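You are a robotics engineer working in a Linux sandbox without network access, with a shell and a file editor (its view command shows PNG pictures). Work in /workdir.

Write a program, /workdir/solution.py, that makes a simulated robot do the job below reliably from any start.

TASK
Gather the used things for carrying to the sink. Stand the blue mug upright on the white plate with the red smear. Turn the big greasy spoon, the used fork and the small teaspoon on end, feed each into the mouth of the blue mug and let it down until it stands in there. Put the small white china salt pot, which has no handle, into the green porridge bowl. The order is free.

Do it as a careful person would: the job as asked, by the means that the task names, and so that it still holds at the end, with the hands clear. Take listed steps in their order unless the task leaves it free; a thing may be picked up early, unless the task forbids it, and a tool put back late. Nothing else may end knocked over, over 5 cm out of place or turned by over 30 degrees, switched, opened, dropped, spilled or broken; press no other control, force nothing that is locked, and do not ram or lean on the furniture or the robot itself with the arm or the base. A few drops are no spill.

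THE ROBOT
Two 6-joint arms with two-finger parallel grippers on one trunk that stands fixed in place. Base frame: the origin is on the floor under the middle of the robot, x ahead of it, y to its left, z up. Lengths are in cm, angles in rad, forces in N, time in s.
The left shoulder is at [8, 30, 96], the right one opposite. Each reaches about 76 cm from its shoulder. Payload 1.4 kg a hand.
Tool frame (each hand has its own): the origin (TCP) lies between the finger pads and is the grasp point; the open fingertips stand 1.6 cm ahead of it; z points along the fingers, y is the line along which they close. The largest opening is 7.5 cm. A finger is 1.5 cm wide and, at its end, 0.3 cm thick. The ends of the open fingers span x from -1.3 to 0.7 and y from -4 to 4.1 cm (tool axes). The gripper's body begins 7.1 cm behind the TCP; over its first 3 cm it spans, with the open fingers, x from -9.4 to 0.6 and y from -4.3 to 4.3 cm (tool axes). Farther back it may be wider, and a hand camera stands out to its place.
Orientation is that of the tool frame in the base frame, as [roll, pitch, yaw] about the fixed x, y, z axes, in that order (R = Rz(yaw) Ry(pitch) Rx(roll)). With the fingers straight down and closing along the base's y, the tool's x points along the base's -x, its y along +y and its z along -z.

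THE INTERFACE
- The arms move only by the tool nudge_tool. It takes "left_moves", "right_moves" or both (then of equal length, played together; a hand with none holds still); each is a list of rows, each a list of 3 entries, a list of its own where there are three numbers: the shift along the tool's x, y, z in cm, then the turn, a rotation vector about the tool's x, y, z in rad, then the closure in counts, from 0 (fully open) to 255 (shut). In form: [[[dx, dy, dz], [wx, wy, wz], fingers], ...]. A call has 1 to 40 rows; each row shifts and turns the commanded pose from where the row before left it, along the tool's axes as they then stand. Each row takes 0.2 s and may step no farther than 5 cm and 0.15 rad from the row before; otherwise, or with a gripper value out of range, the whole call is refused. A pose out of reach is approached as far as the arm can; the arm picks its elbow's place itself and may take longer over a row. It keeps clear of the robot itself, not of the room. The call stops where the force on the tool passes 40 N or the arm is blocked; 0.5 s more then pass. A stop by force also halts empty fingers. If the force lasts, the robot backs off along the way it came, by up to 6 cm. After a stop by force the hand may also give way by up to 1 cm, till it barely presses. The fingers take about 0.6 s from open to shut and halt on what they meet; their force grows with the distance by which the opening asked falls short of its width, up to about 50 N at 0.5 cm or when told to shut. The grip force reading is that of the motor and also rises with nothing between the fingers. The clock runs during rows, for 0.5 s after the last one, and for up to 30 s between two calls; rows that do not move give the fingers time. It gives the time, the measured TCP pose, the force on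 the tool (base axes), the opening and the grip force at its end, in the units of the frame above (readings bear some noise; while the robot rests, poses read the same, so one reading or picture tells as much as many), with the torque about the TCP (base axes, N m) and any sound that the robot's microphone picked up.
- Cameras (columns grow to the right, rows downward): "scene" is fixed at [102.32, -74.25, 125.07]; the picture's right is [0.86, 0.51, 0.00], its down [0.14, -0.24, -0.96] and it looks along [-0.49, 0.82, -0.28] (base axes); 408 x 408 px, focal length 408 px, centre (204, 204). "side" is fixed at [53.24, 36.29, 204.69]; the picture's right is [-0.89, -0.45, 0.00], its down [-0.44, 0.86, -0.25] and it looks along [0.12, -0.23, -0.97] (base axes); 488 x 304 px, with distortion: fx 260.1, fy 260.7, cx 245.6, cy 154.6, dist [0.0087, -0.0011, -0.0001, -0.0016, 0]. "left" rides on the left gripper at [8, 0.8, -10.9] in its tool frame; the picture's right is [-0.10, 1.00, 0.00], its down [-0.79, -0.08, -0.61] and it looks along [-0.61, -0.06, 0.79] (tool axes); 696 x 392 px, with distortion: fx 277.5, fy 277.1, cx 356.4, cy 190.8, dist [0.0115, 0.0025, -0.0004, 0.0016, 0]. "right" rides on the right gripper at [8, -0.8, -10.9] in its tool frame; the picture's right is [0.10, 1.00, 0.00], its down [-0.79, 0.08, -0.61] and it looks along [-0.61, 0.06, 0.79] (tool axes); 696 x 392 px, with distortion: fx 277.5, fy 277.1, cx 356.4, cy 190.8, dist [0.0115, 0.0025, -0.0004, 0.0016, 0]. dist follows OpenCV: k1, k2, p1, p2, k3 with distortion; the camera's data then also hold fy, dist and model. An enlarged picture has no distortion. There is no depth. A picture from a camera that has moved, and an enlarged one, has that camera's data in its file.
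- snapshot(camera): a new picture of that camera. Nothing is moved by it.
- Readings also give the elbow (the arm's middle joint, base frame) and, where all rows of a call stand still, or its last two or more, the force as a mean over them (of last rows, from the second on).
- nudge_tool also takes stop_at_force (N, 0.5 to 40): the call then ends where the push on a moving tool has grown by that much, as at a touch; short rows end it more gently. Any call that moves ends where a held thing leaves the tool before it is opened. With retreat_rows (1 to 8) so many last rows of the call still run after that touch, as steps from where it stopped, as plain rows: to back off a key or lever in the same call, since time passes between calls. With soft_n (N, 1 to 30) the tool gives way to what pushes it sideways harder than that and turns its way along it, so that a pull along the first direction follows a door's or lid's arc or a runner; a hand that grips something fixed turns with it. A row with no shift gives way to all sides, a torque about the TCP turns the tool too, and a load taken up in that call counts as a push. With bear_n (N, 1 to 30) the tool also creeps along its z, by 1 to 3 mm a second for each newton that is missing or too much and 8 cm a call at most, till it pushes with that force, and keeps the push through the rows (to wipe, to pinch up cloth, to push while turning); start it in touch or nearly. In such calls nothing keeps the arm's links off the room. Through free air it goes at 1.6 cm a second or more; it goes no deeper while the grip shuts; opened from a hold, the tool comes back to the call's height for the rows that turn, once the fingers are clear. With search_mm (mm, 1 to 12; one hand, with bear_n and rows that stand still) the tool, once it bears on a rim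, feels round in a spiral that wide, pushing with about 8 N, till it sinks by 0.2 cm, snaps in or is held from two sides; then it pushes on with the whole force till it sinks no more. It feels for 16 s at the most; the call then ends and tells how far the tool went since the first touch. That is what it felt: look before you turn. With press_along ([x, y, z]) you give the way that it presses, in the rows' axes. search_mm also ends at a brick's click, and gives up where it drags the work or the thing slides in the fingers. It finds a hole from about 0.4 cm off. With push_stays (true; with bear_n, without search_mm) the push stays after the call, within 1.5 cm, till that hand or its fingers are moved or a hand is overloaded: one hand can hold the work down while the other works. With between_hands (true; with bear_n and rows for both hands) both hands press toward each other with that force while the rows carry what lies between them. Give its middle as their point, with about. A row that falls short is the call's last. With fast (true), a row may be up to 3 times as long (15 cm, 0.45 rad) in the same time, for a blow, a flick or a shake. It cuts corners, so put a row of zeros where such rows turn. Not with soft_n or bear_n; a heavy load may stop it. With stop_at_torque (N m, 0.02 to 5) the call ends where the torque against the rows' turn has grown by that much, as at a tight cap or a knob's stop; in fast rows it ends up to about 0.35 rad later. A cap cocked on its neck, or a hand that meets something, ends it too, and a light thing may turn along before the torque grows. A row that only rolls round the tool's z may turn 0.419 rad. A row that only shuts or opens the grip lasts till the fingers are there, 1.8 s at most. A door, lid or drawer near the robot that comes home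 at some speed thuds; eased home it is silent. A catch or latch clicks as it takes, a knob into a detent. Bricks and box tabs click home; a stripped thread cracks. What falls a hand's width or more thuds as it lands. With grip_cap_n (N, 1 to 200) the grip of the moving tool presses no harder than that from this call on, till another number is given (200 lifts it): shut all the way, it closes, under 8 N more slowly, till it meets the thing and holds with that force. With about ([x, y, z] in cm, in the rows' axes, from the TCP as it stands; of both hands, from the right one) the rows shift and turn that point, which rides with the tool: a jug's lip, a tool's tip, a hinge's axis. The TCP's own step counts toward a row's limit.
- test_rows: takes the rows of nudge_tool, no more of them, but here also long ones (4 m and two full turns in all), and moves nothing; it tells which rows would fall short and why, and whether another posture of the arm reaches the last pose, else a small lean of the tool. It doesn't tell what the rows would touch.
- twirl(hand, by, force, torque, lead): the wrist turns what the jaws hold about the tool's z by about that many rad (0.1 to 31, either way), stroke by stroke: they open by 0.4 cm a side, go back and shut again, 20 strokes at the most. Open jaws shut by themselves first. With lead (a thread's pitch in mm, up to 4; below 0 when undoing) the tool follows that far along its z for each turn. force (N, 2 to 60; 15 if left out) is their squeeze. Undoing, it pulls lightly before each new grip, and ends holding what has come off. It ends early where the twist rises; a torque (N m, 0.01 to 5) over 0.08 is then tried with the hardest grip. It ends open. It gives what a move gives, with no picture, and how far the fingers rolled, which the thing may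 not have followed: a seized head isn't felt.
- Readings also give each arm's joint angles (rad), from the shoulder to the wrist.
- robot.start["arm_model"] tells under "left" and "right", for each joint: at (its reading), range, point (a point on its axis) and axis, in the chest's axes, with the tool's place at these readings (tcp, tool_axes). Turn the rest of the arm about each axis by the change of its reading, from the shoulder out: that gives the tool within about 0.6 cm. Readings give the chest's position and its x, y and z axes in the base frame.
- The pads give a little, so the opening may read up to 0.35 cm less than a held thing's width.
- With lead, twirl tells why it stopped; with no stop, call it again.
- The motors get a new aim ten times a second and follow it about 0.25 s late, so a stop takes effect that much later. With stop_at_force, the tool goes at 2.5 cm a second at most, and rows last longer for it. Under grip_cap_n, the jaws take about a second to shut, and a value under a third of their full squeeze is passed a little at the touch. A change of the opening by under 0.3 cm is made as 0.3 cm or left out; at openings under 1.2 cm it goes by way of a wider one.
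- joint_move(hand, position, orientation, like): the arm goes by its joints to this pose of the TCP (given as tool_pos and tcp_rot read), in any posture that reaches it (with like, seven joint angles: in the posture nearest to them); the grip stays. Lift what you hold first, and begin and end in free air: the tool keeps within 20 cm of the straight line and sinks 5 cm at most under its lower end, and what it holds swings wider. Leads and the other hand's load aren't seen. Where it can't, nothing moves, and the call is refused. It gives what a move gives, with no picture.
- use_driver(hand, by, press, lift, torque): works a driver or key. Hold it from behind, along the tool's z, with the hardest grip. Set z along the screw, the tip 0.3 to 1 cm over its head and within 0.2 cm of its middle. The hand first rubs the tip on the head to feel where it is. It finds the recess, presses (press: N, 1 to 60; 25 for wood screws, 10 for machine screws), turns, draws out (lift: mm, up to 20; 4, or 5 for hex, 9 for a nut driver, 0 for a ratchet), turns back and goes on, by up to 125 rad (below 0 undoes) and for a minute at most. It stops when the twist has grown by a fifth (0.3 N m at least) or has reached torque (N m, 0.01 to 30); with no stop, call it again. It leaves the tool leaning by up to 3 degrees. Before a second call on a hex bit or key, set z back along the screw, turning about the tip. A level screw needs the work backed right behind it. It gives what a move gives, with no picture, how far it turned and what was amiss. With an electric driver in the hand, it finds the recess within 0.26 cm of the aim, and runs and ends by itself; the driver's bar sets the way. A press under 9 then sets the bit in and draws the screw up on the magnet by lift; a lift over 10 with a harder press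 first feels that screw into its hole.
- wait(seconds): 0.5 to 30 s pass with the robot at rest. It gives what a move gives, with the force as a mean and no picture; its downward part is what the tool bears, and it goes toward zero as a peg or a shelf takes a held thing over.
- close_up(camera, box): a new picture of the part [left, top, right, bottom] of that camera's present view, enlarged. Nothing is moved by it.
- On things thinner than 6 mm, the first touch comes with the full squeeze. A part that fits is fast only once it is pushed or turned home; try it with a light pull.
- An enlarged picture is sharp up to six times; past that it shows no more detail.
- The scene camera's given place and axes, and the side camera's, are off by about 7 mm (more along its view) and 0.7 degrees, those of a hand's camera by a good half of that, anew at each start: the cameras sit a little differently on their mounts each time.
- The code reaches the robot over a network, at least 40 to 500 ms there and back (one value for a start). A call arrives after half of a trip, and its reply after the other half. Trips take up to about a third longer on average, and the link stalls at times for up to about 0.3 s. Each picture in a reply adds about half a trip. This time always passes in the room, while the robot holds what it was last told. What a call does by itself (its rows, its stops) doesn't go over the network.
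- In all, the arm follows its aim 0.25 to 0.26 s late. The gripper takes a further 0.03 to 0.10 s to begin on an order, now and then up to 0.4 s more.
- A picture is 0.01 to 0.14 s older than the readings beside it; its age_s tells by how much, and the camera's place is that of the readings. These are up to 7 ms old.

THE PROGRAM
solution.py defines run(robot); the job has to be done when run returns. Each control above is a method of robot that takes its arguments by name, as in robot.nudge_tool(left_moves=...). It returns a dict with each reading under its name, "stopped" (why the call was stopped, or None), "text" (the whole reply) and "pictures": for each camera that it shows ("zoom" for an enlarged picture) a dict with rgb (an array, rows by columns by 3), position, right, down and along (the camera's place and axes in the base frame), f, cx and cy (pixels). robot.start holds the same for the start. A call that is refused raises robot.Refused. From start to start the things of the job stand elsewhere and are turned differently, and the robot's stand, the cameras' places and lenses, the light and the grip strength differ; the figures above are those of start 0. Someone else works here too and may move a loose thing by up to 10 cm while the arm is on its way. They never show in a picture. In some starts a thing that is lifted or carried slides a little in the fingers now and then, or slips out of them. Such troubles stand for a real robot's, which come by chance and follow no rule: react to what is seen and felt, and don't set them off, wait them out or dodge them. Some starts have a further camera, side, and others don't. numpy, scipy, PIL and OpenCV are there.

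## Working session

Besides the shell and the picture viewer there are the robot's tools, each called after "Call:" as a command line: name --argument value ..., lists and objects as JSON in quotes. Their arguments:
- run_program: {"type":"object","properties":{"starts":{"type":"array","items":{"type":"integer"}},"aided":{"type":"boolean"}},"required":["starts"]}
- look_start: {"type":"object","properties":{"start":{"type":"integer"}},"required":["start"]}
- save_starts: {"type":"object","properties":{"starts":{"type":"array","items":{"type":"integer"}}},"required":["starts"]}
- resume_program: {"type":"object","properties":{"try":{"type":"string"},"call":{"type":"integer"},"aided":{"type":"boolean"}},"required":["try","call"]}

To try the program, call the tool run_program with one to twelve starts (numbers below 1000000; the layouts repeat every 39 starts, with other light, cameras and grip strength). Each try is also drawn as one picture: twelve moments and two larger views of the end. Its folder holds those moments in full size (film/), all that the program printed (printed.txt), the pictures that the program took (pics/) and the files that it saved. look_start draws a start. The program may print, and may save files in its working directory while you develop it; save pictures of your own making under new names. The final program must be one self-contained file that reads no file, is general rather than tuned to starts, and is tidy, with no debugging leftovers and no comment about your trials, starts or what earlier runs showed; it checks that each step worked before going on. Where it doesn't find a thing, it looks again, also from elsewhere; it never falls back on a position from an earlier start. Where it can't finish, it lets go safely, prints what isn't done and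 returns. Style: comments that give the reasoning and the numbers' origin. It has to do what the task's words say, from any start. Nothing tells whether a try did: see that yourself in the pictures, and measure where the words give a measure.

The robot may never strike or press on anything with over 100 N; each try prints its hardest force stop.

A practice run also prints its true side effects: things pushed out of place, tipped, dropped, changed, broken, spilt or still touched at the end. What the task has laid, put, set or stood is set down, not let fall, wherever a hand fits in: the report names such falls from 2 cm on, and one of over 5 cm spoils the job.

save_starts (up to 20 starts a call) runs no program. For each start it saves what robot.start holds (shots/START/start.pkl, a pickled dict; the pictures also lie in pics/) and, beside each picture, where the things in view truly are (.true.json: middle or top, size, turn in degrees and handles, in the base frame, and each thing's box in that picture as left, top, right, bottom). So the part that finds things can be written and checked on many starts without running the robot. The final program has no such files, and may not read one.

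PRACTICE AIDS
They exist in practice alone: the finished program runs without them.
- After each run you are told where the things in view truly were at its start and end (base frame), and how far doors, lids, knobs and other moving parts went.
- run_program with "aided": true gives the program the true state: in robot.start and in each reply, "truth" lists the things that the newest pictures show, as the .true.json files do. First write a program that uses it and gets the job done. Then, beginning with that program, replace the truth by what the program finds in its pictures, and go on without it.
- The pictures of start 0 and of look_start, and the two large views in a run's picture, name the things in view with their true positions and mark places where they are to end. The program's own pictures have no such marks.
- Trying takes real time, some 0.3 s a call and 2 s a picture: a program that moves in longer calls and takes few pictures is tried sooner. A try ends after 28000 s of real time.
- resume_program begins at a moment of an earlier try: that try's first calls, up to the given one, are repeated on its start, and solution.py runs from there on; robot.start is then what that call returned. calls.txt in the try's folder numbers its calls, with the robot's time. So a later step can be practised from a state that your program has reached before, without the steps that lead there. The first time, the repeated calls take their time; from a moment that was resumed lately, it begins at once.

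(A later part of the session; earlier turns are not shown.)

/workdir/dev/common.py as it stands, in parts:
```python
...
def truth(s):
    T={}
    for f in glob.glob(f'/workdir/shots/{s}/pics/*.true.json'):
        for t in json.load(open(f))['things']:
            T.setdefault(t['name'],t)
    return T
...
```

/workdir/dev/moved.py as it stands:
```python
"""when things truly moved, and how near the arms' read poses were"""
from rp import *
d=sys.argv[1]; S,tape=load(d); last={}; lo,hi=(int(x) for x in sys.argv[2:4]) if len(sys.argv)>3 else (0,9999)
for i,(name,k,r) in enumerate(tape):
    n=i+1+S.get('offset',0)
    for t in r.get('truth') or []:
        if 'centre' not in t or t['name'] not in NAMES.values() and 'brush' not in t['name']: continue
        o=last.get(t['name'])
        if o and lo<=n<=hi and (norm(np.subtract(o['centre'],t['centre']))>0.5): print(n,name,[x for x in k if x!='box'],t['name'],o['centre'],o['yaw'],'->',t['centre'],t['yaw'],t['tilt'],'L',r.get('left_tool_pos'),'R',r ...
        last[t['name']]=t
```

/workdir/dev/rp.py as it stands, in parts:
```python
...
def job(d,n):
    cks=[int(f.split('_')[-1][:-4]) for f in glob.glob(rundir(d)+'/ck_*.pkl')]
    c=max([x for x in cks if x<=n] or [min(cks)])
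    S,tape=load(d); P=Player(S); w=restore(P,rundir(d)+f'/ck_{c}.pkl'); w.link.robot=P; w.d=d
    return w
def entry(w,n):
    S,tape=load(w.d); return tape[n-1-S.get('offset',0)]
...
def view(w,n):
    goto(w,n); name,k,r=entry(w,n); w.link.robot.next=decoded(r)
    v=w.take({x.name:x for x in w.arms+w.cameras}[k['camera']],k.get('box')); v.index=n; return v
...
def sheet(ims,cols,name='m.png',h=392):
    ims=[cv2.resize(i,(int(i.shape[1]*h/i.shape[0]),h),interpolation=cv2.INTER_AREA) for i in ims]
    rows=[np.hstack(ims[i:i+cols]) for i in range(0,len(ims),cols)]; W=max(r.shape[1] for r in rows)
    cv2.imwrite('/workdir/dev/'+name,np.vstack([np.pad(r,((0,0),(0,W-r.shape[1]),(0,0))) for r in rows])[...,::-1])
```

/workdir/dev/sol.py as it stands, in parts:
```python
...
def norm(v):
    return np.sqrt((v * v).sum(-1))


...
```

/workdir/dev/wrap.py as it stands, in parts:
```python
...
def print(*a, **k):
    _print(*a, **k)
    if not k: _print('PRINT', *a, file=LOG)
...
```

View /workdir/dev/m.png

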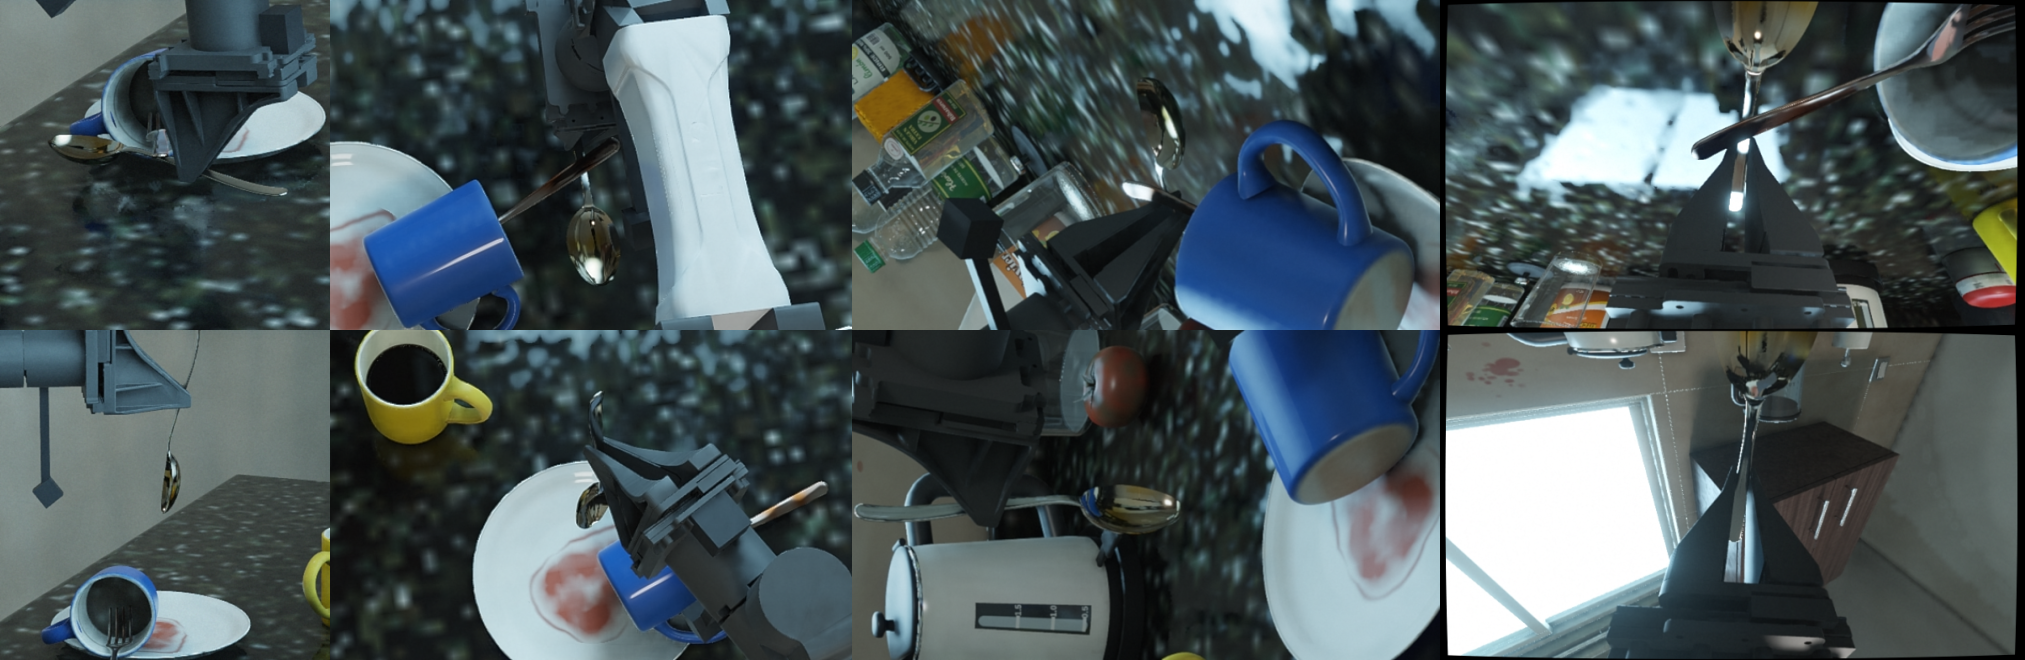

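```bash
cd /workdir; grep -h 'in mug\|NOT IN' runs/016_start{108,114,110,88,84,89,91,95,90}/log.txt runs/014*/log.txt | cut -c1-100; dev/lg 016_start90 8 75 'touch_down'; cd dev; python3 moved.py 016_start90 40 120 | cut -c1-200
```

```text
  in mug 0.37 before 0.00 ERR [0.5 0.  0.6] y151.0 t61
  in mug 0.47 before 0.15 ERR [-0.   0.3  0. ] y167.0 t55
  in mug 0.51 before 0.25 ERR [ 0.3  0.3 -0.2] y177.0 t55
  in mug 0.54 before -0.01 ERR [-0.7 -0.1 -0.4] y-142.0 t61
  in mug 0.44 before 0.21 ERR [-5.9  1.7  1.6] y-177.0 t54
  in mug 0.50 before 0.27 ERR [-0.7  1.8 -0. ] y-173.0 t60
  in mug 0.46 before 0.02 ERR [ 0.2 -0.1  0.6] y162.0 t61
  in mug 0.52 before 0.15 ERR [ 0.4  0.4 -0.1] y174.0 t55
  in mug 0.61 before 0.37 ERR [ 0.1  0.1 -0.3] y-175.0 t56
  in mug 0.57 before 0.02 ERR [ 2.1 -0.7  0.8] y-174.0 t60
  in mug 0.50 before 0.19 ERR [ 1.3 -0.6  0.4] y-161.0 t55
  in mug 0.40 before 0.30 ERR [ 1.6 -0.6 -0.1] y-158.0 t57
  in mug 0.52 before 0.00 ERR [ 0.6 -0.3  0.7] y137.0 t60
  in mug 0.29 before 0.08 ERR [-0.5  0.1  0.2] y169.0 t54
  in mug 0.59 before 0.25 ERR [-0.4 -0.2 -0.3] y180.0 t57
  in mug 0.47 before 0.00 ERR [-0.1  0.5  0.6] y141.0 t60
  in mug 0.40 before 0.08 ERR [-0.9  0.7 -0.1] y174.0 t54
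  in mug 0.56 before 0.39 ERR [ 0.   0.2 -0.2] y-176.0 t58
  in mug 0.41 before 0.11 ERR [ 0.5 -0.1 -0.2] y175.0 t60
  in mug 0.49 before 0.11 ERR [-0.1 -0.1 -0.1] y-176.0 t54
  in mug 0.41 before 0.12 ERR [ 0.1  0.6 -0.4] y158.0 t119
  in mug 0.44 before 0.02 ERR [-0.4 -0.4  0.3] y145.0 t61
  in mug 0.41 before 0.08 ERR [-1.2  1.1  0.9] y166.0 t57
  in mug 0.59 before 0.26 ERR [-0.1  0.1 -0.2] y179.0 t57
  in mug 0.25 before 0.16 ERR [ 0.1 -2.8  1.5] y-119.0 t61
  in mug 0.37 before 0.06 ERR [ 0.7  0.7 -0. ] y-151.0 t58
  in mug 0.33 before 0.25 ERR [1.9 0.6 0.3] y-119.0 t64
  in mug 0.51 before 0.00 ERR [ 0.3 -0.3  0.8] y131.0 t60
  in mug 0.48 before 0.17 ERR [ 0.6 -0.9 -0. ] y165.0 t53
NOT IN MUG teaspoon TRUE [60.6, 11.8, 98.2] y-85.0 t101
  in mug 0.46 before 0.02 ERR [0.9 0.  0.6] y153.0 t61
  in mug 0.54 before 0.05 ERR [ 0.9 -0.4 -0.5] y172.0 t53
  in mug 0.20 before 0.14 ERR [-0.4  2.7 -0. ] y135.0 t125
  in mug 0.52 before 0.01 ERR [-0.7 -0.7  0.8] y89.0 t61
  in mug 0.55 before 0.06 ERR [-0.5 -0.  -0.1] y106.0 t54
NOT IN MUG teaspoon TRUE [53.7, -36.9, 97.7] y127.0 t60
  in mug 0.41 before 0.00 ERR [-1.1 -3.2  0.1] y127.0 t60
 presence yellow mug [44.53 69.57 90.00 y-76 t0.0] 0.58 ERR [0.8 0.2 0. ] y-75.0 t0
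0-46 survey() {plate:[41.15 47.57 90.00 y0 t0.0] blue mug:[70.68 43.64 90.00 y-84 t0.0] green bowl:[26.90 84.85 90.00 y0 t0.0] salt pot:[11.33 57.69 90.00 y0 t0.0] yellow mug:[44.53 69.57 90.00 y-76 t
46-46 plan_grasp(salt pot) -> (left [11.74 57.00 95.52 y-59 t122.8]) 
 presence salt pot [11.38 57.73 90.02 y0 t0.0] 0.63 sc:0.56 si:0.82 le:0.77 ri:0.47 ERR [0.7 0.4 0. ] y20.0 t0
 54-54 settle off [-0.06 0.03 0.01] 0.5
 presence salt pot [11.44 57.69 90.08 y0 t0.0] 0.61 sc:0.47 si:0.66 le:0.74 ri:0.43 ERR [0.7 0.4 0.1] y20.0 t0
 58-58 settle off [-0.17 0.04 -0.07] 0.5
 59-59 settle off [0.03 0.04 0.01] 0.4
 46-60 take_hold(left salt pot BellyHold [11.74 57.00 95.52 y-59 t122.8]) 
 61-62 settle off [ 0.09 -0.1 0.11] 0.3
 presence salt pot [11.55 57.56 93.05 y-0 t2.3] 0.52 sc:0.36 si:0.42 le:0.54 ri:0.40 ERR [0.8 0.4 0.1] y20.0 t0
 66-66 measure_load grasp p[4.39 0.05 3.63] r[117. -67. -67.] gap 6.64
 66-66 plan_homing(left) 0.99 [26.93 84.95 90.93 y-53 t2.5] [26.96 85.03 99.93 y-53 t2.5]) 
 !! 68 stopped in row 5 (left hand): the held thing left the tool; the commanded pose is now the measured one ['stopped in row 5 (left hand): the held thing left the tool; the commanded pose is now th
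66 put_in(left) SETBACK the left arm was stopped: stopped in row 5 (left hand): the held thing left the tool; the commanded pose is now the measured one
PRINT Setback: the left arm was stopped: stopped in row 5 (left hand): the held thing left the tool; the commanded pose is now the measured one.
68-71 recover() 
 71-72 withdraw(left) 
 72-73 withdraw(right) 
 presence salt pot [7.67 63.05 90.00 y0 t0.0] 0.25 ERR [0.9 0.3 0.2] y47.0 t79
 presence salt pot [7.89 62.81 90.00 y0 t0.0] 0.25 ERR [1.1 0.1 0.2] y47.0 t79
 presence salt pot [7.62 63.04 90.00 y0 t0.0] 0.34 ERR [0.8 0.3 0.2] y47.0 t79
71-130 seek(salt pot) 
130-130 plan_grasp(salt pot) -> (left [7.44 62.25 95.59 y-103 t122.8]) 
 presence salt pot [7.82 62.87 90.25 y0 t0.0] 0.15 sc:0.14 si:0.16 ri:0.15 ERR [1. 0.2 0.5] y47.0 t79
 130 take_hold(left salt pot BellyHold [7.44 62.25 95.59 y-103 t122.8]) SETBACK the salt pot is not where it was
130 pick_up(left salt pot [7.44 62.25 95.59 y-103 t122.8]) SETBACK the salt pot is not where it was
PRINT Setback: the salt pot is not where it was.
136-136 recover() 
 136-137 withdraw(left) 
 137-138 withdraw(right) 
 presence salt pot [7.93 62.82 90.00 y0 t0.0] 0.27 ERR [1.1 0.1 0.2] y47.0 t79
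136-148 seek(salt pot) 
148-148 plan_grasp(salt pot) -> (left [7.20 62.46 95.56 y-154 t121.7]) 
 presence salt pot [8.92 60.91 90.21 y0 t0.0] 0.15 sc:0.10 si:0.12 le:0.20 ri:0.13 ERR [ 2.1 -1.8 0.4] y47.0 t79
 148 take_hold(left salt pot BellyHold [7.20 62.46 95.56 y-154 t121.7]) SETBACK the salt pot is not where it was
148 pick_up(left salt pot [7.20 62.46 95.56 y-154 t121.7]) SETBACK the salt pot is not where it was
PRINT Setback: the salt pot is not where it was.
155-155 recover() 
 155-156 withdraw(left) 
 156-157 withdraw(right) 
 presence salt pot [7.59 63.03 90.00 y0 t0.0] 0.29 ERR [0.8 0.3 0.2] y47.0 t79
155-167 seek(salt pot) 
167-167 plan_grasp(salt pot) -> (left [7.06 62.40 95.65 y-130 t121.1]) 
 presence salt pot [8.37 62.46 90.55 y0 t0.0] 0.16 sc:0.15 si:0.15 le:0.14 ri:0.18 ERR [ 1.6 -0.2 0.7] y47.0 t79
 167 take_hold(left salt pot BellyHold [7.06 62.40 95.65 y-130 t121.1]) SETBACK the salt pot is not where it was
167 pick_up(left salt pot [7.06 62.40 95.65 y-130 t121.1]) SETBACK the salt pot is not where it was
PRINT Setback: the salt pot is not where it was.
174-174 recover() 
 174-175 withdraw(left) 
 175-176 withdraw(right) 
 presence salt pot [8.05 62.64 90.00 y0 t0.0] 0.26 sc:0.16 si:0.21 le:0.32 le:0.23 ERR [ 1.3 -0.1 0.2] y47.0 t79
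174-183 seek(salt pot) 
183-183 plan_grasp(salt pot) -> (left [8.11 61.82 95.58 y-86 t121.6]) 
 presence salt pot [8.13 62.56 90.24 y0 t0.0] 0.14 sc:0.15 si:0.15 ri:0.13 ERR [ 1.3 -0.1 0.4] y47.0 t79
 183 take_hold(left salt pot BellyHold [8.11 61.82 95.58 y-86 t121.6]) SETBACK the salt pot is not where it was
61 nudge_tool ['left_moves'] china salt pot [10.6, 57.3, 93.7] 20.0 -> [10.5, 56.9, 95.9] 20.0 2 L [11.83, 56.28, 97.25] R [20.32, 6.53, 108.16]
62 nudge_tool ['left_moves'] china salt pot [10.5, 56.9, 95.9] 20.0 -> [10.7, 57.3, 96.7] 20.0 0 L [12.11, 56.59, 98.08] R [20.33, 6.53, 108.16]
68 nudge_tool ['left_moves'] china salt pot [10.7, 57.3, 96.8] 20.0 -> [6.9, 62.6, 93.6] 45.0 77 L [16.0, 64.37, 101.33] R [25.73, -14.81, 125.63]
```

```bash
cd /workdir; dev/lg 016_start81 9 45 'touch_down'; cd dev; python3 moved.py 016_start81 40 100 | cut -c1-200; grep -c . ../runs/016_start81/log.txt
```

```text
0-43 survey() {plate:[56.84 15.01 90.00 y0 t0.0] blue mug:[77.94 -17.21 90.00 y-16 t0.0] green bowl:[72.90 45.34 90.00 y0 t0.0] salt pot:[45.01 56.29 90.00 y0 t0.0] yellow mug:[74.59 27.81 90.00 y-120
43-43 plan_grasp(salt pot) -> (left [44.49 55.60 96.18 y-127 t113.8]) 
 presence salt pot [44.87 56.23 90.09 y0 t0.0] 0.58 sc:0.66 si:0.60 ri:0.51 ERR [-0.3 -0.2 0.1] y28.0 t0
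 50-51 settle off [ 0.1 0.02 -0.02] 0.4
 presence salt pot [44.93 56.00 89.93 y0 t0.0] 0.53 sc:0.63 si:0.68 le:0.46 ri:0.44 ERR [-0.3 -0.4 -0.1] y28.0 t0
 55-58 settle off [-0.05 -0.07 -0.16] 0.3
 59-61 settle off [0.03 0.07 0. ] 0.3
 43-62 take_hold(left salt pot BellyHold [44.49 55.60 96.18 y-127 t113.8]) 
 63-64 settle off [-0.19 -0.01 0.01] 0.4
 presence salt pot [44.83 56.01 92.95 y0 t0.6] 0.4 sc:0.53 si:0.51 le:0.28 ri:0.41 ERR [-0.3 -0.2 0.1] y27.0 t1
 presence salt pot [44.79 55.99 92.92 y4 t0.8] 0.43 sc:0.56 si:0.47 le:0.32 ri:0.41 ERR [-0.3 -0.2 0. ] y27.0 t1
 68-68 measure_load grasp p[ 5.27 -0.11 3.32] r[ 52. -105. -33.] gap 6.22
 68-68 plan_homing(left) 1.57 [72.90 45.36 91.12 y-39 t6.4] [72.89 45.37 100.12 y-39 t6.4]) 
 !! 70 stopped in row 8 (left hand): the held thing left the tool; the commanded pose is now the measured one ['stopped in row 8 (left hand): the held thing left the tool; the commanded pose is now th
68 put_in(left) SETBACK the left arm was stopped: stopped in row 8 (left hand): the held thing left the tool; the commanded pose is now the measured one
PRINT Setback: the left arm was stopped: stopped in row 8 (left hand): the held thing left the tool; the commanded pose is now the measured one.
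70-73 recover() 
 73-74 withdraw(left) 
 74-75 withdraw(right) 
 presence salt pot [49.00 50.43 90.00 y0 t0.0] 0.29 ERR [-1.4 -0.6 0.2] y-44.0 t79
 presence salt pot [49.40 50.48 90.00 y0 t0.0] 0.24 ERR [-1. -0.5 0.2] y-44.0 t79
 presence salt pot [49.13 50.46 90.00 y0 t0.0] 0.25 ERR [-1.3 -0.5 0.2] y-44.0 t79
73 seek(salt pot) SETBACK the salt pot cannot be found
PRINT Setback: the salt pot cannot be found.
135-135 recover() 
 135-135 withdraw(left) 
 135-135 withdraw(right) 
 presence salt pot [50.75 50.96 90.00 y0 t0.0] 0.26 ERR [ 0.4 -0. 0.2] y-44.0 t79
 presence salt pot [49.44 50.20 90.00 y0 t0.0] 0.32 ERR [-1. -0.8 0.2] y-44.0 t79
135-165 seek(salt pot) 
165-165 plan_grasp(salt pot) -> (left [48.82 49.61 96.20 y-136 t114.7]) 
63 nudge_tool ['left_moves'] china salt pot [45.3, 56.3, 93.7] 27.0 -> [44.7, 56.0, 94.6] 27.0 3 L [44.56, 56.04, 98.07] R [47.47, 10.1, 116.74]
64 nudge_tool ['left_moves'] china salt pot [44.7, 56.0, 94.6] 27.0 -> [45.1, 56.2, 96.6] 27.0 1 L [44.79, 56.2, 100.06] R [47.47, 10.11, 116.74]
70 nudge_tool ['left_moves'] china salt pot [45.1, 56.2, 96.7] 27.0 -> [49.9, 50.9, 93.6] -58.0 90 L [57.97, 52.35, 108.43] R [39.23, 15.04, 113.22]
71 nudge_tool ['left_moves'] china salt pot [49.9, 50.9, 93.6] -58.0 -> [50.4, 51.0, 93.5] -44.0 79 L [58.0, 52.29, 108.4] R [39.22, 15.04, 113.22]
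973
```

```bash
cd /workdir; n=$(grep -n 'plan_draw' runs/016_start81/log.txt | head -1 | cut -d: -f1); dev/lg 016_start81 $((n-2)) $((n+50)); a=$(sed -n ${n}p runs/016_start81/log.txt | awk -F- '{print $1}' | tr -d ' '); cd dev; python3 moved.py 016_start81 $a $((a+150)) | cut -c1-200
```

```text
564-564 plan_grasp(blue mug) 
 564-564 plan_draw() -> (right FlankHold [74.71 -17.71 98.88 y-171 t106.4] [-7.04 -1.31 0. ]) 
 presence blue mug [77.78 -17.10 90.15 y-16 t0.0] 0.37 sc:0.37 si:0.52 le:0.30 ERR [-0.3 -0.2 0.2] y-17.0 t0
 571-571 settle off [-0. 0.03 0.33] 0.6
 presence blue mug [77.72 -17.32 90.25 y-20 t0.0] 0.4 sc:0.33 si:0.54 le:0.26 ri:0.45 ERR [-0.4 -0.6 0.3] y-17.0 t0
 575-580 settle off [-0.06 -0.07 -0.08] 0.4
 581-582 settle off [ 0.02 -0.02 -0.17] 0.2
 564 take_hold(right blue mug FlankHold [74.71 -17.71 98.88 y-171 t106.4]) SETBACK the blue mug is not between the jaws
564 draw_mug_nearer() SETBACK the blue mug is not between the jaws
PRINT Setback: the blue mug is not between the jaws.
583-585 recover() 
 585-586 withdraw(left) 
 586-588 withdraw(right) 
 presence blue mug [79.32 -17.29 90.00 y-20 t0.0] 0.52 ERR [-0.3 -0.9 0. ] y2.0 t0
585-600 seek(blue mug) 
600-600 plan_grasp(blue mug) 
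 600-600 plan_draw() -> (right FlankHold [76.07 -17.75 98.82 y-172 t104.1] [-8.27 -1.57 0. ]) 
 presence blue mug [79.19 -17.29 90.15 y-20 t0.0] 0.4 sc:0.34 si:0.48 le:0.39 ERR [-0.4 -0.9 0.2] y2.0 t0
 607-607 settle off [ 0.16 0.05 -0.19] 0.3
 presence blue mug [79.22 -17.41 90.33 y-4 t0.0] 0.42 sc:0.31 si:0.48 le:0.35 ri:0.47 ERR [-0.3 -0.5 0.3] y2.0 t0
 611-614 settle off [ 0.01 0.07 -0.01] 0.2
 !! 622 stopped in row 3 (right hand): the arm was blocked (hand on something outside); the commanded pose is now the measured one ['stopped in row 3 (right hand): the arm was blocked (hand on somethi
 615 settle SETBACK the right arm was stopped: stopped in row 3 (right hand): the arm was blocked (hand on something outside); the commanded pose is now the measured one
 600 take_hold(right blue mug FlankHold [76.07 -17.75 98.82 y-172 t104.1]) SETBACK the right arm was stopped: stopped in row 3 (right hand): the arm was blocked (hand on something outside); the comman
600 draw_mug_nearer() SETBACK the right arm was stopped: stopped in row 3 (right hand): the arm was blocked (hand on something outside); the commanded pose is now the measured one
PRINT Setback: the right arm was stopped: stopped in row 3 (right hand): the arm was blocked (hand on something outside); the commanded pose is now the measured one.
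622-624 recover() 
 624-625 withdraw(left) 
 625-627 withdraw(right) 
 presence blue mug [79.35 -17.32 90.00 y-20 t0.0] 0.44 ERR [-0.3 -1. 0. ] y2.0 t0
624-639 seek(blue mug) 
639-639 plan_grasp(blue mug) 
 639-639 plan_draw() -> (right FlankHold [76.11 -17.83 98.82 y-171 t104.2] [-8.52 -0.7 0. ]) 
 presence blue mug [79.19 -17.21 90.17 y-20 t0.0] 0.35 sc:0.34 si:0.51 le:0.28 ERR [-0.4 -0.9 0.2] y2.0 t0
 646-646 settle off [0.14 0.01 0.37] 0.7
 presence blue mug [79.11 -17.40 90.30 y-4 t0.0] 0.4 sc:0.31 si:0.50 le:0.29 ri:0.47 ERR [-0.4 -0.5 0.3] y2.0 t0
 650-653 settle off [-0.07 0.07 -0.22] 0.4
 !! 661 stopped in row 3 (right hand): the arm was blocked (hand on something outside); the commanded pose is now the measured one ['stopped in row 3 (right hand): the arm was blocked (hand on somethi
 654 settle SETBACK the right arm was stopped: stopped in row 3 (right hand): the arm was blocked (hand on something outside); the commanded pose is now the measured one
 639 take_hold(right blue mug FlankHold [76.11 -17.83 98.82 y-171 t104.2]) SETBACK the right arm was stopped: stopped in row 3 (right hand): the arm was blocked (hand on something outside); the comman
639 draw_mug_nearer() SETBACK the right arm was stopped: stopped in row 3 (right hand): the arm was blocked (hand on something outside); the commanded pose is now the measured one
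PRINT Setback: the right arm was stopped: stopped in row 3 (right hand): the arm was blocked (hand on something outside); the commanded pose is now the measured one.
661-663 recover() 
 663-664 withdraw(left) 
 664-666 withdraw(right) 
 presence blue mug [79.28 -17.28 90.00 y-16 t0.0] 0.55 ERR [-0.3 -0.8 0. ] y2.0 t0
583 nudge_tool ['right_moves'] used mug [79.9, -17.4, 94.7] -17.0 -> [81.8, -17.0, 94.9] -2.0 7 L [42.67, 5.39, 111.1] R [75.0, -17.52, 99.34]
691 nudge_tool ['right_moves'] used mug [81.5, -17.0, 94.7] 4.0 -> [82.9, -16.6, 94.9] 13.0 11 L [41.96, 5.47, 110.64] R [76.38, -17.62, 99.43]
692 nudge_tool ['right_moves'] used mug [82.9, -16.6, 94.9] 13.0 -> [82.3, -17.1, 94.8] 33.0 3 L [41.94, 5.47, 110.64] R [76.39, -17.65, 99.29]
```

```bash
cd /workdir; n=$(grep -n 'left the tool' runs/016_start88/log.txt | head -1 | cut -d: -f1); dev/lg 016_start88 $((n-8)) $((n+60)) | cut -c1-170; echo; grep -n -B9 -A3 'no free way' runs/016_start90/log.txt | cut -c1-170 | head -30
```

```text
 presence fork [55.58 29.30 90.11 y-91 t0.0] 0.46 sc:0.27 le:0.62 ri:0.41 ERR [ 1.3 -0.2 0.1] y-90.0 t0
 119-119 settle off [-0.32 0.09 -0.19] 0.7
 presence fork [55.73 29.30 89.82 y-91 t0.0] 0.48 sc:0.25 le:0.63 ri:0.42 ERR [ 1.4 -0.2 -0.2] y-90.0 t0
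 122-125 settle off [-0.02 0.02 -0.04] 0.6
 126-127 settle off [ 0.08 -0.04 0.15] 0.2
 127-128 touch_down(2 1.80) at [55.44 31.32 92.09 y-90 t168.7] gap 0.76
 112-128 take_hold(left fork HandleHold [55.72 30.99 91.91 y-91 t168.8]) 
 !! 129 stopped in row 8 (left hand): the held thing left the tool; the commanded pose is now the measured one ['stopped in row 8 (left hand): the held thing left the too
112 pick_up(left fork [55.72 30.99 91.91 y-91 t168.8]) SETBACK the left arm was stopped: stopped in row 8 (left hand): the held thing left the tool; the commanded pose is
PRINT Setback: the left arm was stopped: stopped in row 8 (left hand): the held thing left the tool; the commanded pose is now the measured one.
129 recover() SETBACK the left arm cannot reach along its way
PRINT Setback: the left arm cannot reach along its way.
 131-133 withdraw(left) 
 133-134 withdraw(right) 
131-145 seek(fork) 
145-145 plan_grasp(fork) -> (left [55.56 29.57 91.93 y-95 t164.7]) 
 presence fork [55.75 29.35 89.90 y-92 t5.4] 0.49 sc:0.25 le:0.56 ri:0.53 ERR [ 1.6 -0.7 -0.1] y-91.0 t0
 152-152 settle off [ 0.13 0. -0.08] 0.4
 presence fork [55.59 29.71 90.23 y-93 t10.0] 0.46 sc:0.24 le:0.45 ri:0.56 ERR [ 1.5 -0.4 0.2] y-91.0 t0
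 !! 156 None ['left hand out of reach, approached as far as the arm can: row 6 (row 6: joint 4 at its end (1 is at the shoulder); short by 0.3 cm and 0.035 rad)']
 !! 158 None ['left hand out of reach, approached as far as the arm can: row 2 (row 2: joint 4 at its end (1 is at the shoulder); short by 0.5 cm and 0.017 rad)']
 !! 159 None ['left hand out of reach, approached as far as the arm can: row 1 (row 1: joint 4 at its end (1 is at the shoulder); short by 0.7 cm and 0.035 rad)']
 !! 160 None ['left hand out of reach, approached as far as the arm can: row 1 (row 1: joint 4 at its end (1 is at the shoulder); short by 0.7 cm and 0.035 rad)']
 !! 161 None ['left hand out of reach, approached as far as the arm can: row 1 (row 1: joint 4 at its end (1 is at the shoulder); short by 0.7 cm and 0.035 rad)']
 !! 162 None ['left hand out of reach, approached as far as the arm can: row 1 (row 1: joint 4 at its end (1 is at the shoulder); short by 0.8 cm and 0.035 rad)']
 155-162 settle off [-2.91 -0.41 -2.07] 3.8
 145 take_hold(left fork HandleHold [55.56 29.57 91.93 y-95 t164.7]) SETBACK the left arm cannot reach along its way
145 pick_up(left fork [55.56 29.57 91.93 y-95 t164.7]) SETBACK the left arm cannot reach along its way
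PRINT Setback: the left arm cannot reach along its way.
162 recover() SETBACK the left arm cannot reach along its way
PRINT Setback: the left arm cannot reach along its way.
 163-165 withdraw(left) 
 165-166 withdraw(right) 
163-177 seek(fork) 
177-177 plan_grasp(fork) -> (left [55.41 31.94 91.90 y-92 t168.2]) 
 presence fork [55.51 30.07 89.92 y-92 t12.2] 0.53 sc:0.26 le:0.55 ri:0.63 ERR [ 1.4 -0.1 -0.1] y-91.0 t0
 184-184 settle off [ 0.36 -0.04 0.13] 0.7
 presence fork [55.59 29.97 89.83 y-92 t11.4] 0.5 sc:0.26 le:0.47 ri:0.63 ERR [ 1.5 -0.2 -0.2] y-91.0 t0
 !! 189 None ['left hand out of reach, approached as far as the arm can: row 1 (row 1: joint 4 at its end (1 is at the shoulder); short by 0.7 cm and 0.017 rad)']
 !! 190 None ['left hand out of reach, approached as far as the arm can: row 1 (row 1: joint 4 at its end (1 is at the shoulder); short by 0.6 cm and 0.017 rad)']
 !! 191 None ['left hand out of reach, approached as far as the arm can: row 1 (row 1: joint 4 at its end (1 is at the shoulder); short by 0.5 cm and 0.017 rad)']
 !! 192 None ['left hand out of reach, approached as far as the arm can: row 1 (row 1: joint 4 at its end (1 is at the shoulder); short by 0.5 cm and 0.017 rad)']
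 !! 193 None ['left hand out of reach, approached as far as the arm can: row 1 (row 1: joint 4 at its end (1 is at the shoulder); short by 0.5 cm and 0.017 rad)']
 !! 194 None ['left hand out of reach, approached as far as the arm can: row 1 (row 1: joint 4 at its end (1 is at the shoulder); short by 0.5 cm and 0.017 rad)']
 187-194 settle off [-0.25 -0.1 -0.47] 1.1
 195-197 settle off [ 0.17 0.03 -0.01] 0.1
 197-198 touch_down(2 1.80) at [55.66 32.27 92.08 y-91 t171.1] gap 0.78
 177-198 take_hold(left fork HandleHold [55.41 31.94 91.90 y-92 t168.2]) 
177 pick_up(left fork [55.41 31.94 91.90 y-92 t168.2]) SETBACK the left arm cannot reach along its way
PRINT Setback: the left arm cannot reach along its way.
198-199 recover() 
 199-199 plan_homing(left) 0.78 [52.51 8.32 100.58 y-171 t79.5] [52.51 8.32 112.38 y-171 t79.5]) 
 201-202 settle off [-0.02 0.07 -0.37] 0.8
 presence fork [52.20 8.16 111.84 y-174 t73.1] 0.47 sc:0.28 le:0.51 ri:0.53 ERR [ 1.1 -0.8 -0. ] y-171.0 t76
 205-205 measure_load grasp p[2.69 0.07 1.72] r[171. 2. -14.] gap 0.78
 presence blue mug [48.75 7.02 90.98 y132 t0.0] 0.44 sc:0.56 le:0.00 ri:0.40 ERR [ 0.5 -0.5 0.3] y133.0 t0
 205-205 plan_homing(left) 1.06 [51.75 8.27 100.58 y-171 t79.5] [51.75 8.27 112.38 y-171 t79.5]) 
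 206-207 settle off [-0.06 0.01 -0.06] 0.4
 presence fork [51.82 8.42 112.44 y176 t80.5] 0.48 sc:0.33 le:0.49 ri:0.55 ERR [ 1.3 -0.9 0. ] y-171.0 t82
 210-210 measure_load grasp p[2.58 0.14 1.88] r[167. 6. -14.] gap 0.78
 presence blue mug [49.16 7.47 90.21 y124 t0.0] 0.39 sc:0.55 le:0.00 ri:0.33 ERR [ 1.1 0.1 -0.5] y133.0 t0

186-    417-418 touch_down(1 7.00) at [42.89 49.23 102.90 y-127 t97.8] gap 0.80
187-  416-418 lower(left [43.44 50.69 100.55 y-131 t78.9] 7.00 3.50) gap 0.80
188-  presence blue mug [41.55 47.81 90.52 y-116 t0.0] 0.46 sc:0.34 si:0.61 le:0.48 ri:0.00 ERR [ 0.4  0.4 -0.2] y-103.0 t0
189-  in mug 0.25 before 0.16 ERR [ 0.1 -2.8  1.5] y-119.0 t61
190-408-424 put_in(left) 
191-BROUGHT fork True t 892.5 TRUE [42.1, 49.7, 99.4] y-119.0 t61
192-CHECKPOINT 424 big spoon
193-424-424 plan_grasp(big spoon) -> (left [47.78 31.84 91.66 y-140 t160.2]) 
194-    425-426 watch(left ([-0.01  0.29  1.33  1.15  1.78  0.73] [-0.01  0.46  1.33  1.15  1.78  0.73]) arr) 
195:  424 take_hold(left big spoon HandleHold [47.78 31.84 91.66 y-140 t160.2]) SETBACK there is no free way
196:424 pick_up(left big spoon [47.78 31.84 91.66 y-140 t160.2]) SETBACK there is no free way
197:PRINT Setback: there is no free way.
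198-426-426 recover() 
199-CHECKPOINT 426 big spoon
200-426-426 plan_grasp(big spoon) -> (left [47.02 31.16 91.68 y-140 t166.4]) 
201-    427-428 watch(left ([-0.02  0.36  1.21  1.29  1.71  0.73] [-0.02  0.54  1.21  1.29  1.71  0.73]) arr) 
202:  426 take_hold(left big spoon HandleHold [47.02 31.16 91.68 y-140 t166.4]) SETBACK there is no free way
203:426 pick_up(left big spoon [47.02 31.16 91.68 y-140 t166.4]) SETBACK there is no free way
204:PRINT Setback: there is no free way.
205-428-428 recover() 
206-CHECKPOINT 428 big spoon
207-428-428 plan_grasp(big spoon) -> (left [47.23 31.38 91.63 y-139 t169.0]) 
208-    429-430 watch(left ([-0.05  0.39  1.16  1.32  1.67  0.71] [-0.05  0.57  1.16  1.32  1.67  0.71]) arr) 
209:  428 take_hold(left big spoon HandleHold [47.23 31.38 91.63 y-139 t169.0]) SETBACK there is no free way
210:428 pick_up(left big spoon [47.23 31.38 91.63 y-139 t169.0]) SETBACK there is no free way
211:PRINT Setback: there is no free way.
212-430-430 recover() 
213-CHECKPOINT 430 big spoon
214-430-430 plan_grasp(big spoon) -> (left [48.48 32.36 91.77 y-141 t162.6]) 
215-    431-432 watch(left ([-0.01  0.45  1.11  1.32  1.8   0.73] [-0.01  0.6   1.11  1.32  1.8   0.73]) arr) 
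```

```bash
cd /workdir/dev; cat > t1.py <<'E'
from rp import *
w=job('016_start81',564)
ims=[]
for n in list(range(572,584))+list(range(611,626)):
    name,k,r=entry(w,n)
    if name=='nudge_tool': print(n,name,{a:(len(b) if 'moves' in a else b) for a,b in k.items()}, (r.get('stopped') or '')[:30], r.get('right_tool_pos'), r.get('right_contact_force'), r.get('right_finger_gap'), r['right_joint angles'])
    if name in('close_up','snapshot'):
        v=view(w,n); ims.append(v.rgb)
for t in w.truth.values():
    if 'centre' in t and norm(np.array(t['centre'][:2])-[70,-18])<30: print(t['name'],t['centre'],t.get('size'),t.get('yaw'))
print(w.arms[1].base)
sheet(ims,4,h=330)
E
python3 t1.py; ls ../runs/016_start81/pics | head -3;  ls ../runs/016_start81/pics | wc -l
```

```text
576 nudge_tool {'right_moves': 2}  [71.18, -17.98, 99.95] [-1.9, -1.1, 0.0] 7.51 [0.176, 0.735, 0.0, 1.258, -0.133, 1.553, 0.021]
577 nudge_tool {'right_moves': 2}  [71.15, -18.03, 99.9] [3.3, 1.4, 0.0] 7.51 [0.176, 0.735, 0.0, 1.258, -0.129, 1.552, 0.021]
578 nudge_tool {'right_moves': 2}  [71.08, -17.95, 99.73] [4.3, 0.3, 0.5] 7.51 [0.176, 0.735, 0.0, 1.264, -0.133, 1.553, 0.026]
579 nudge_tool {'right_moves': 2}  [70.97, -17.99, 99.86] [6.4, 0.5, -1.3] 7.51 [0.175, 0.726, 0.0, 1.276, -0.141, 1.546, 0.023]
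580 nudge_tool {'right_moves': 2}  [71.0, -18.07, 100.12] [-0.5, -0.9, -1.5] 7.51 [0.175, 0.726, 0.0, 1.264, -0.126, 1.552, 0.021]
581 nudge_tool {'right_moves': 8}  [74.73, -17.48, 100.34] [-8.0, -1.8, -1.8] 7.51 [0.175, 0.899, 0.0, 0.974, -0.035, 1.555, 0.023]
582 nudge_tool {'right_moves': 3}  [74.86, -17.45, 98.87] [-5.4, -0.2, -0.3] 7.51 [0.175, 0.925, 0.0, 0.963, -0.026, 1.55, 0.021]
583 nudge_tool {'right_moves': 2}  [75.0, -17.52, 99.34] [-9.2, -1.3, -1.2] 0.0 [0.173, 0.927, 0.0, 0.946, -0.019, 1.553, 0.026]
612 nudge_tool {'right_moves': 2}  [72.59, -17.92, 99.2] [0.6, -0.1, -1.1] 7.51 [0.175, 0.796, 0.0, 1.208, -0.171, 1.56, 0.023]
613 nudge_tool {'right_moves': 2}  [72.49, -17.96, 99.67] [12.2, 2.7, 0.1] 7.51 [0.175, 0.785, 0.0, 1.21, -0.166, 1.559, 0.026]
614 nudge_tool {'right_moves': 2}  [72.51, -17.96, 100.05] [2.2, 0.5, -0.9] 7.51 [0.175, 0.78, 0.0, 1.208, -0.168, 1.56, 0.024]
615 nudge_tool {'right_moves': 7}  [76.21, -17.43, 100.85] [-8.4, -1.2, -0.9] 7.51 [0.173, 0.958, 0.0, 0.887, -0.058, 1.56, 0.024]
616 nudge_tool {'right_moves': 3}  [76.58, -17.37, 100.57] [-1.8, 0.3, 1.8] 7.51 [0.173, 0.981, 0.0, 0.857, -0.052, 1.56, 0.021]
617 nudge_tool {'right_moves': 3}  [76.65, -17.49, 100.46] [-2.7, -0.4, 1.7] 7.51 [0.171, 0.981, 0.0, 0.867, -0.07, 1.56, 0.017]
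618 nudge_tool {'right_moves': 3}  [76.7, -17.53, 100.41] [-0.9, 0.3, 5.1] 7.51 [0.171, 0.983, 0.0, 0.873, -0.08, 1.56, 0.017]
619 nudge_tool {'right_moves': 3}  [76.73, -17.55, 100.37] [4.5, 1.1, 4.8] 7.51 [0.171, 0.981, 0.0, 0.878, -0.089, 1.564, 0.019]
620 nudge_tool {'right_moves': 3}  [76.59, -17.58, 100.35] [4.3, -0.5, 6.0] 7.51 [0.169, 0.977, 0.0, 0.876, -0.073, 1.557, 0.023]
621 nudge_tool {'right_moves': 3}  [76.46, -17.35, 100.29] [4.9, 1.6, 6.9] 7.51 [0.173, 0.977, 0.0, 0.874, -0.066, 1.559, 0.023]
622 nudge_tool {'right_moves': 3} stopped in row 3 (right hand): [76.77, -17.5, 101.2] [0.9, 0.3, 1.0] 7.51 [0.171, 0.972, 0.0, 0.876, -0.096, 1.56, 0.012]
623 nudge_tool {'right_moves': 2}  [76.63, -17.53, 100.88] [-1.5, -0.1, -0.1] 7.51 [0.171, 0.972, 0.0, 0.876, -0.08, 1.56, 0.012]
624 nudge_tool {'right_moves': 7}  [72.58, -18.15, 100.24] [7.5, 1.2, 0.6] 7.51 [0.173, 0.778, 0.0, 1.218, -0.187, 1.56, 0.012]
625 nudge_tool {'left_moves': 26}  [72.56, -18.15, 100.25] [5.4, 1.0, -0.8] 7.51 [0.173, 0.777, 0.0, 1.218, -0.187, 1.56, 0.012]
used mug [81.4, -17.0, 94.7] [11.6, 7.8, 9.5] 2.0
greasy spoon [46.0, -6.0, 90.9] [18.9, 3.9, 1.8] 162.0
teaspoon [46.6, -19.6, 90.7] [14.0, 2.9, 1.4] -129.0
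top drawer [62.5, -26.6, 77.4] None None
dish brush [67.2, -40.0, 92.0] [25.0, 5.0, 3.9] -86.0
second drawer [62.4, -26.6, 60.9] None None
tomato [89.4, -5.2, 92.6] None None
furred glass [94.0, -28.0, 94.6] [8.0, 7.8, 9.2] -90.0
[  6.   -30.    96.02]
000_left.json
000_left.png
000_right.json
1666
```

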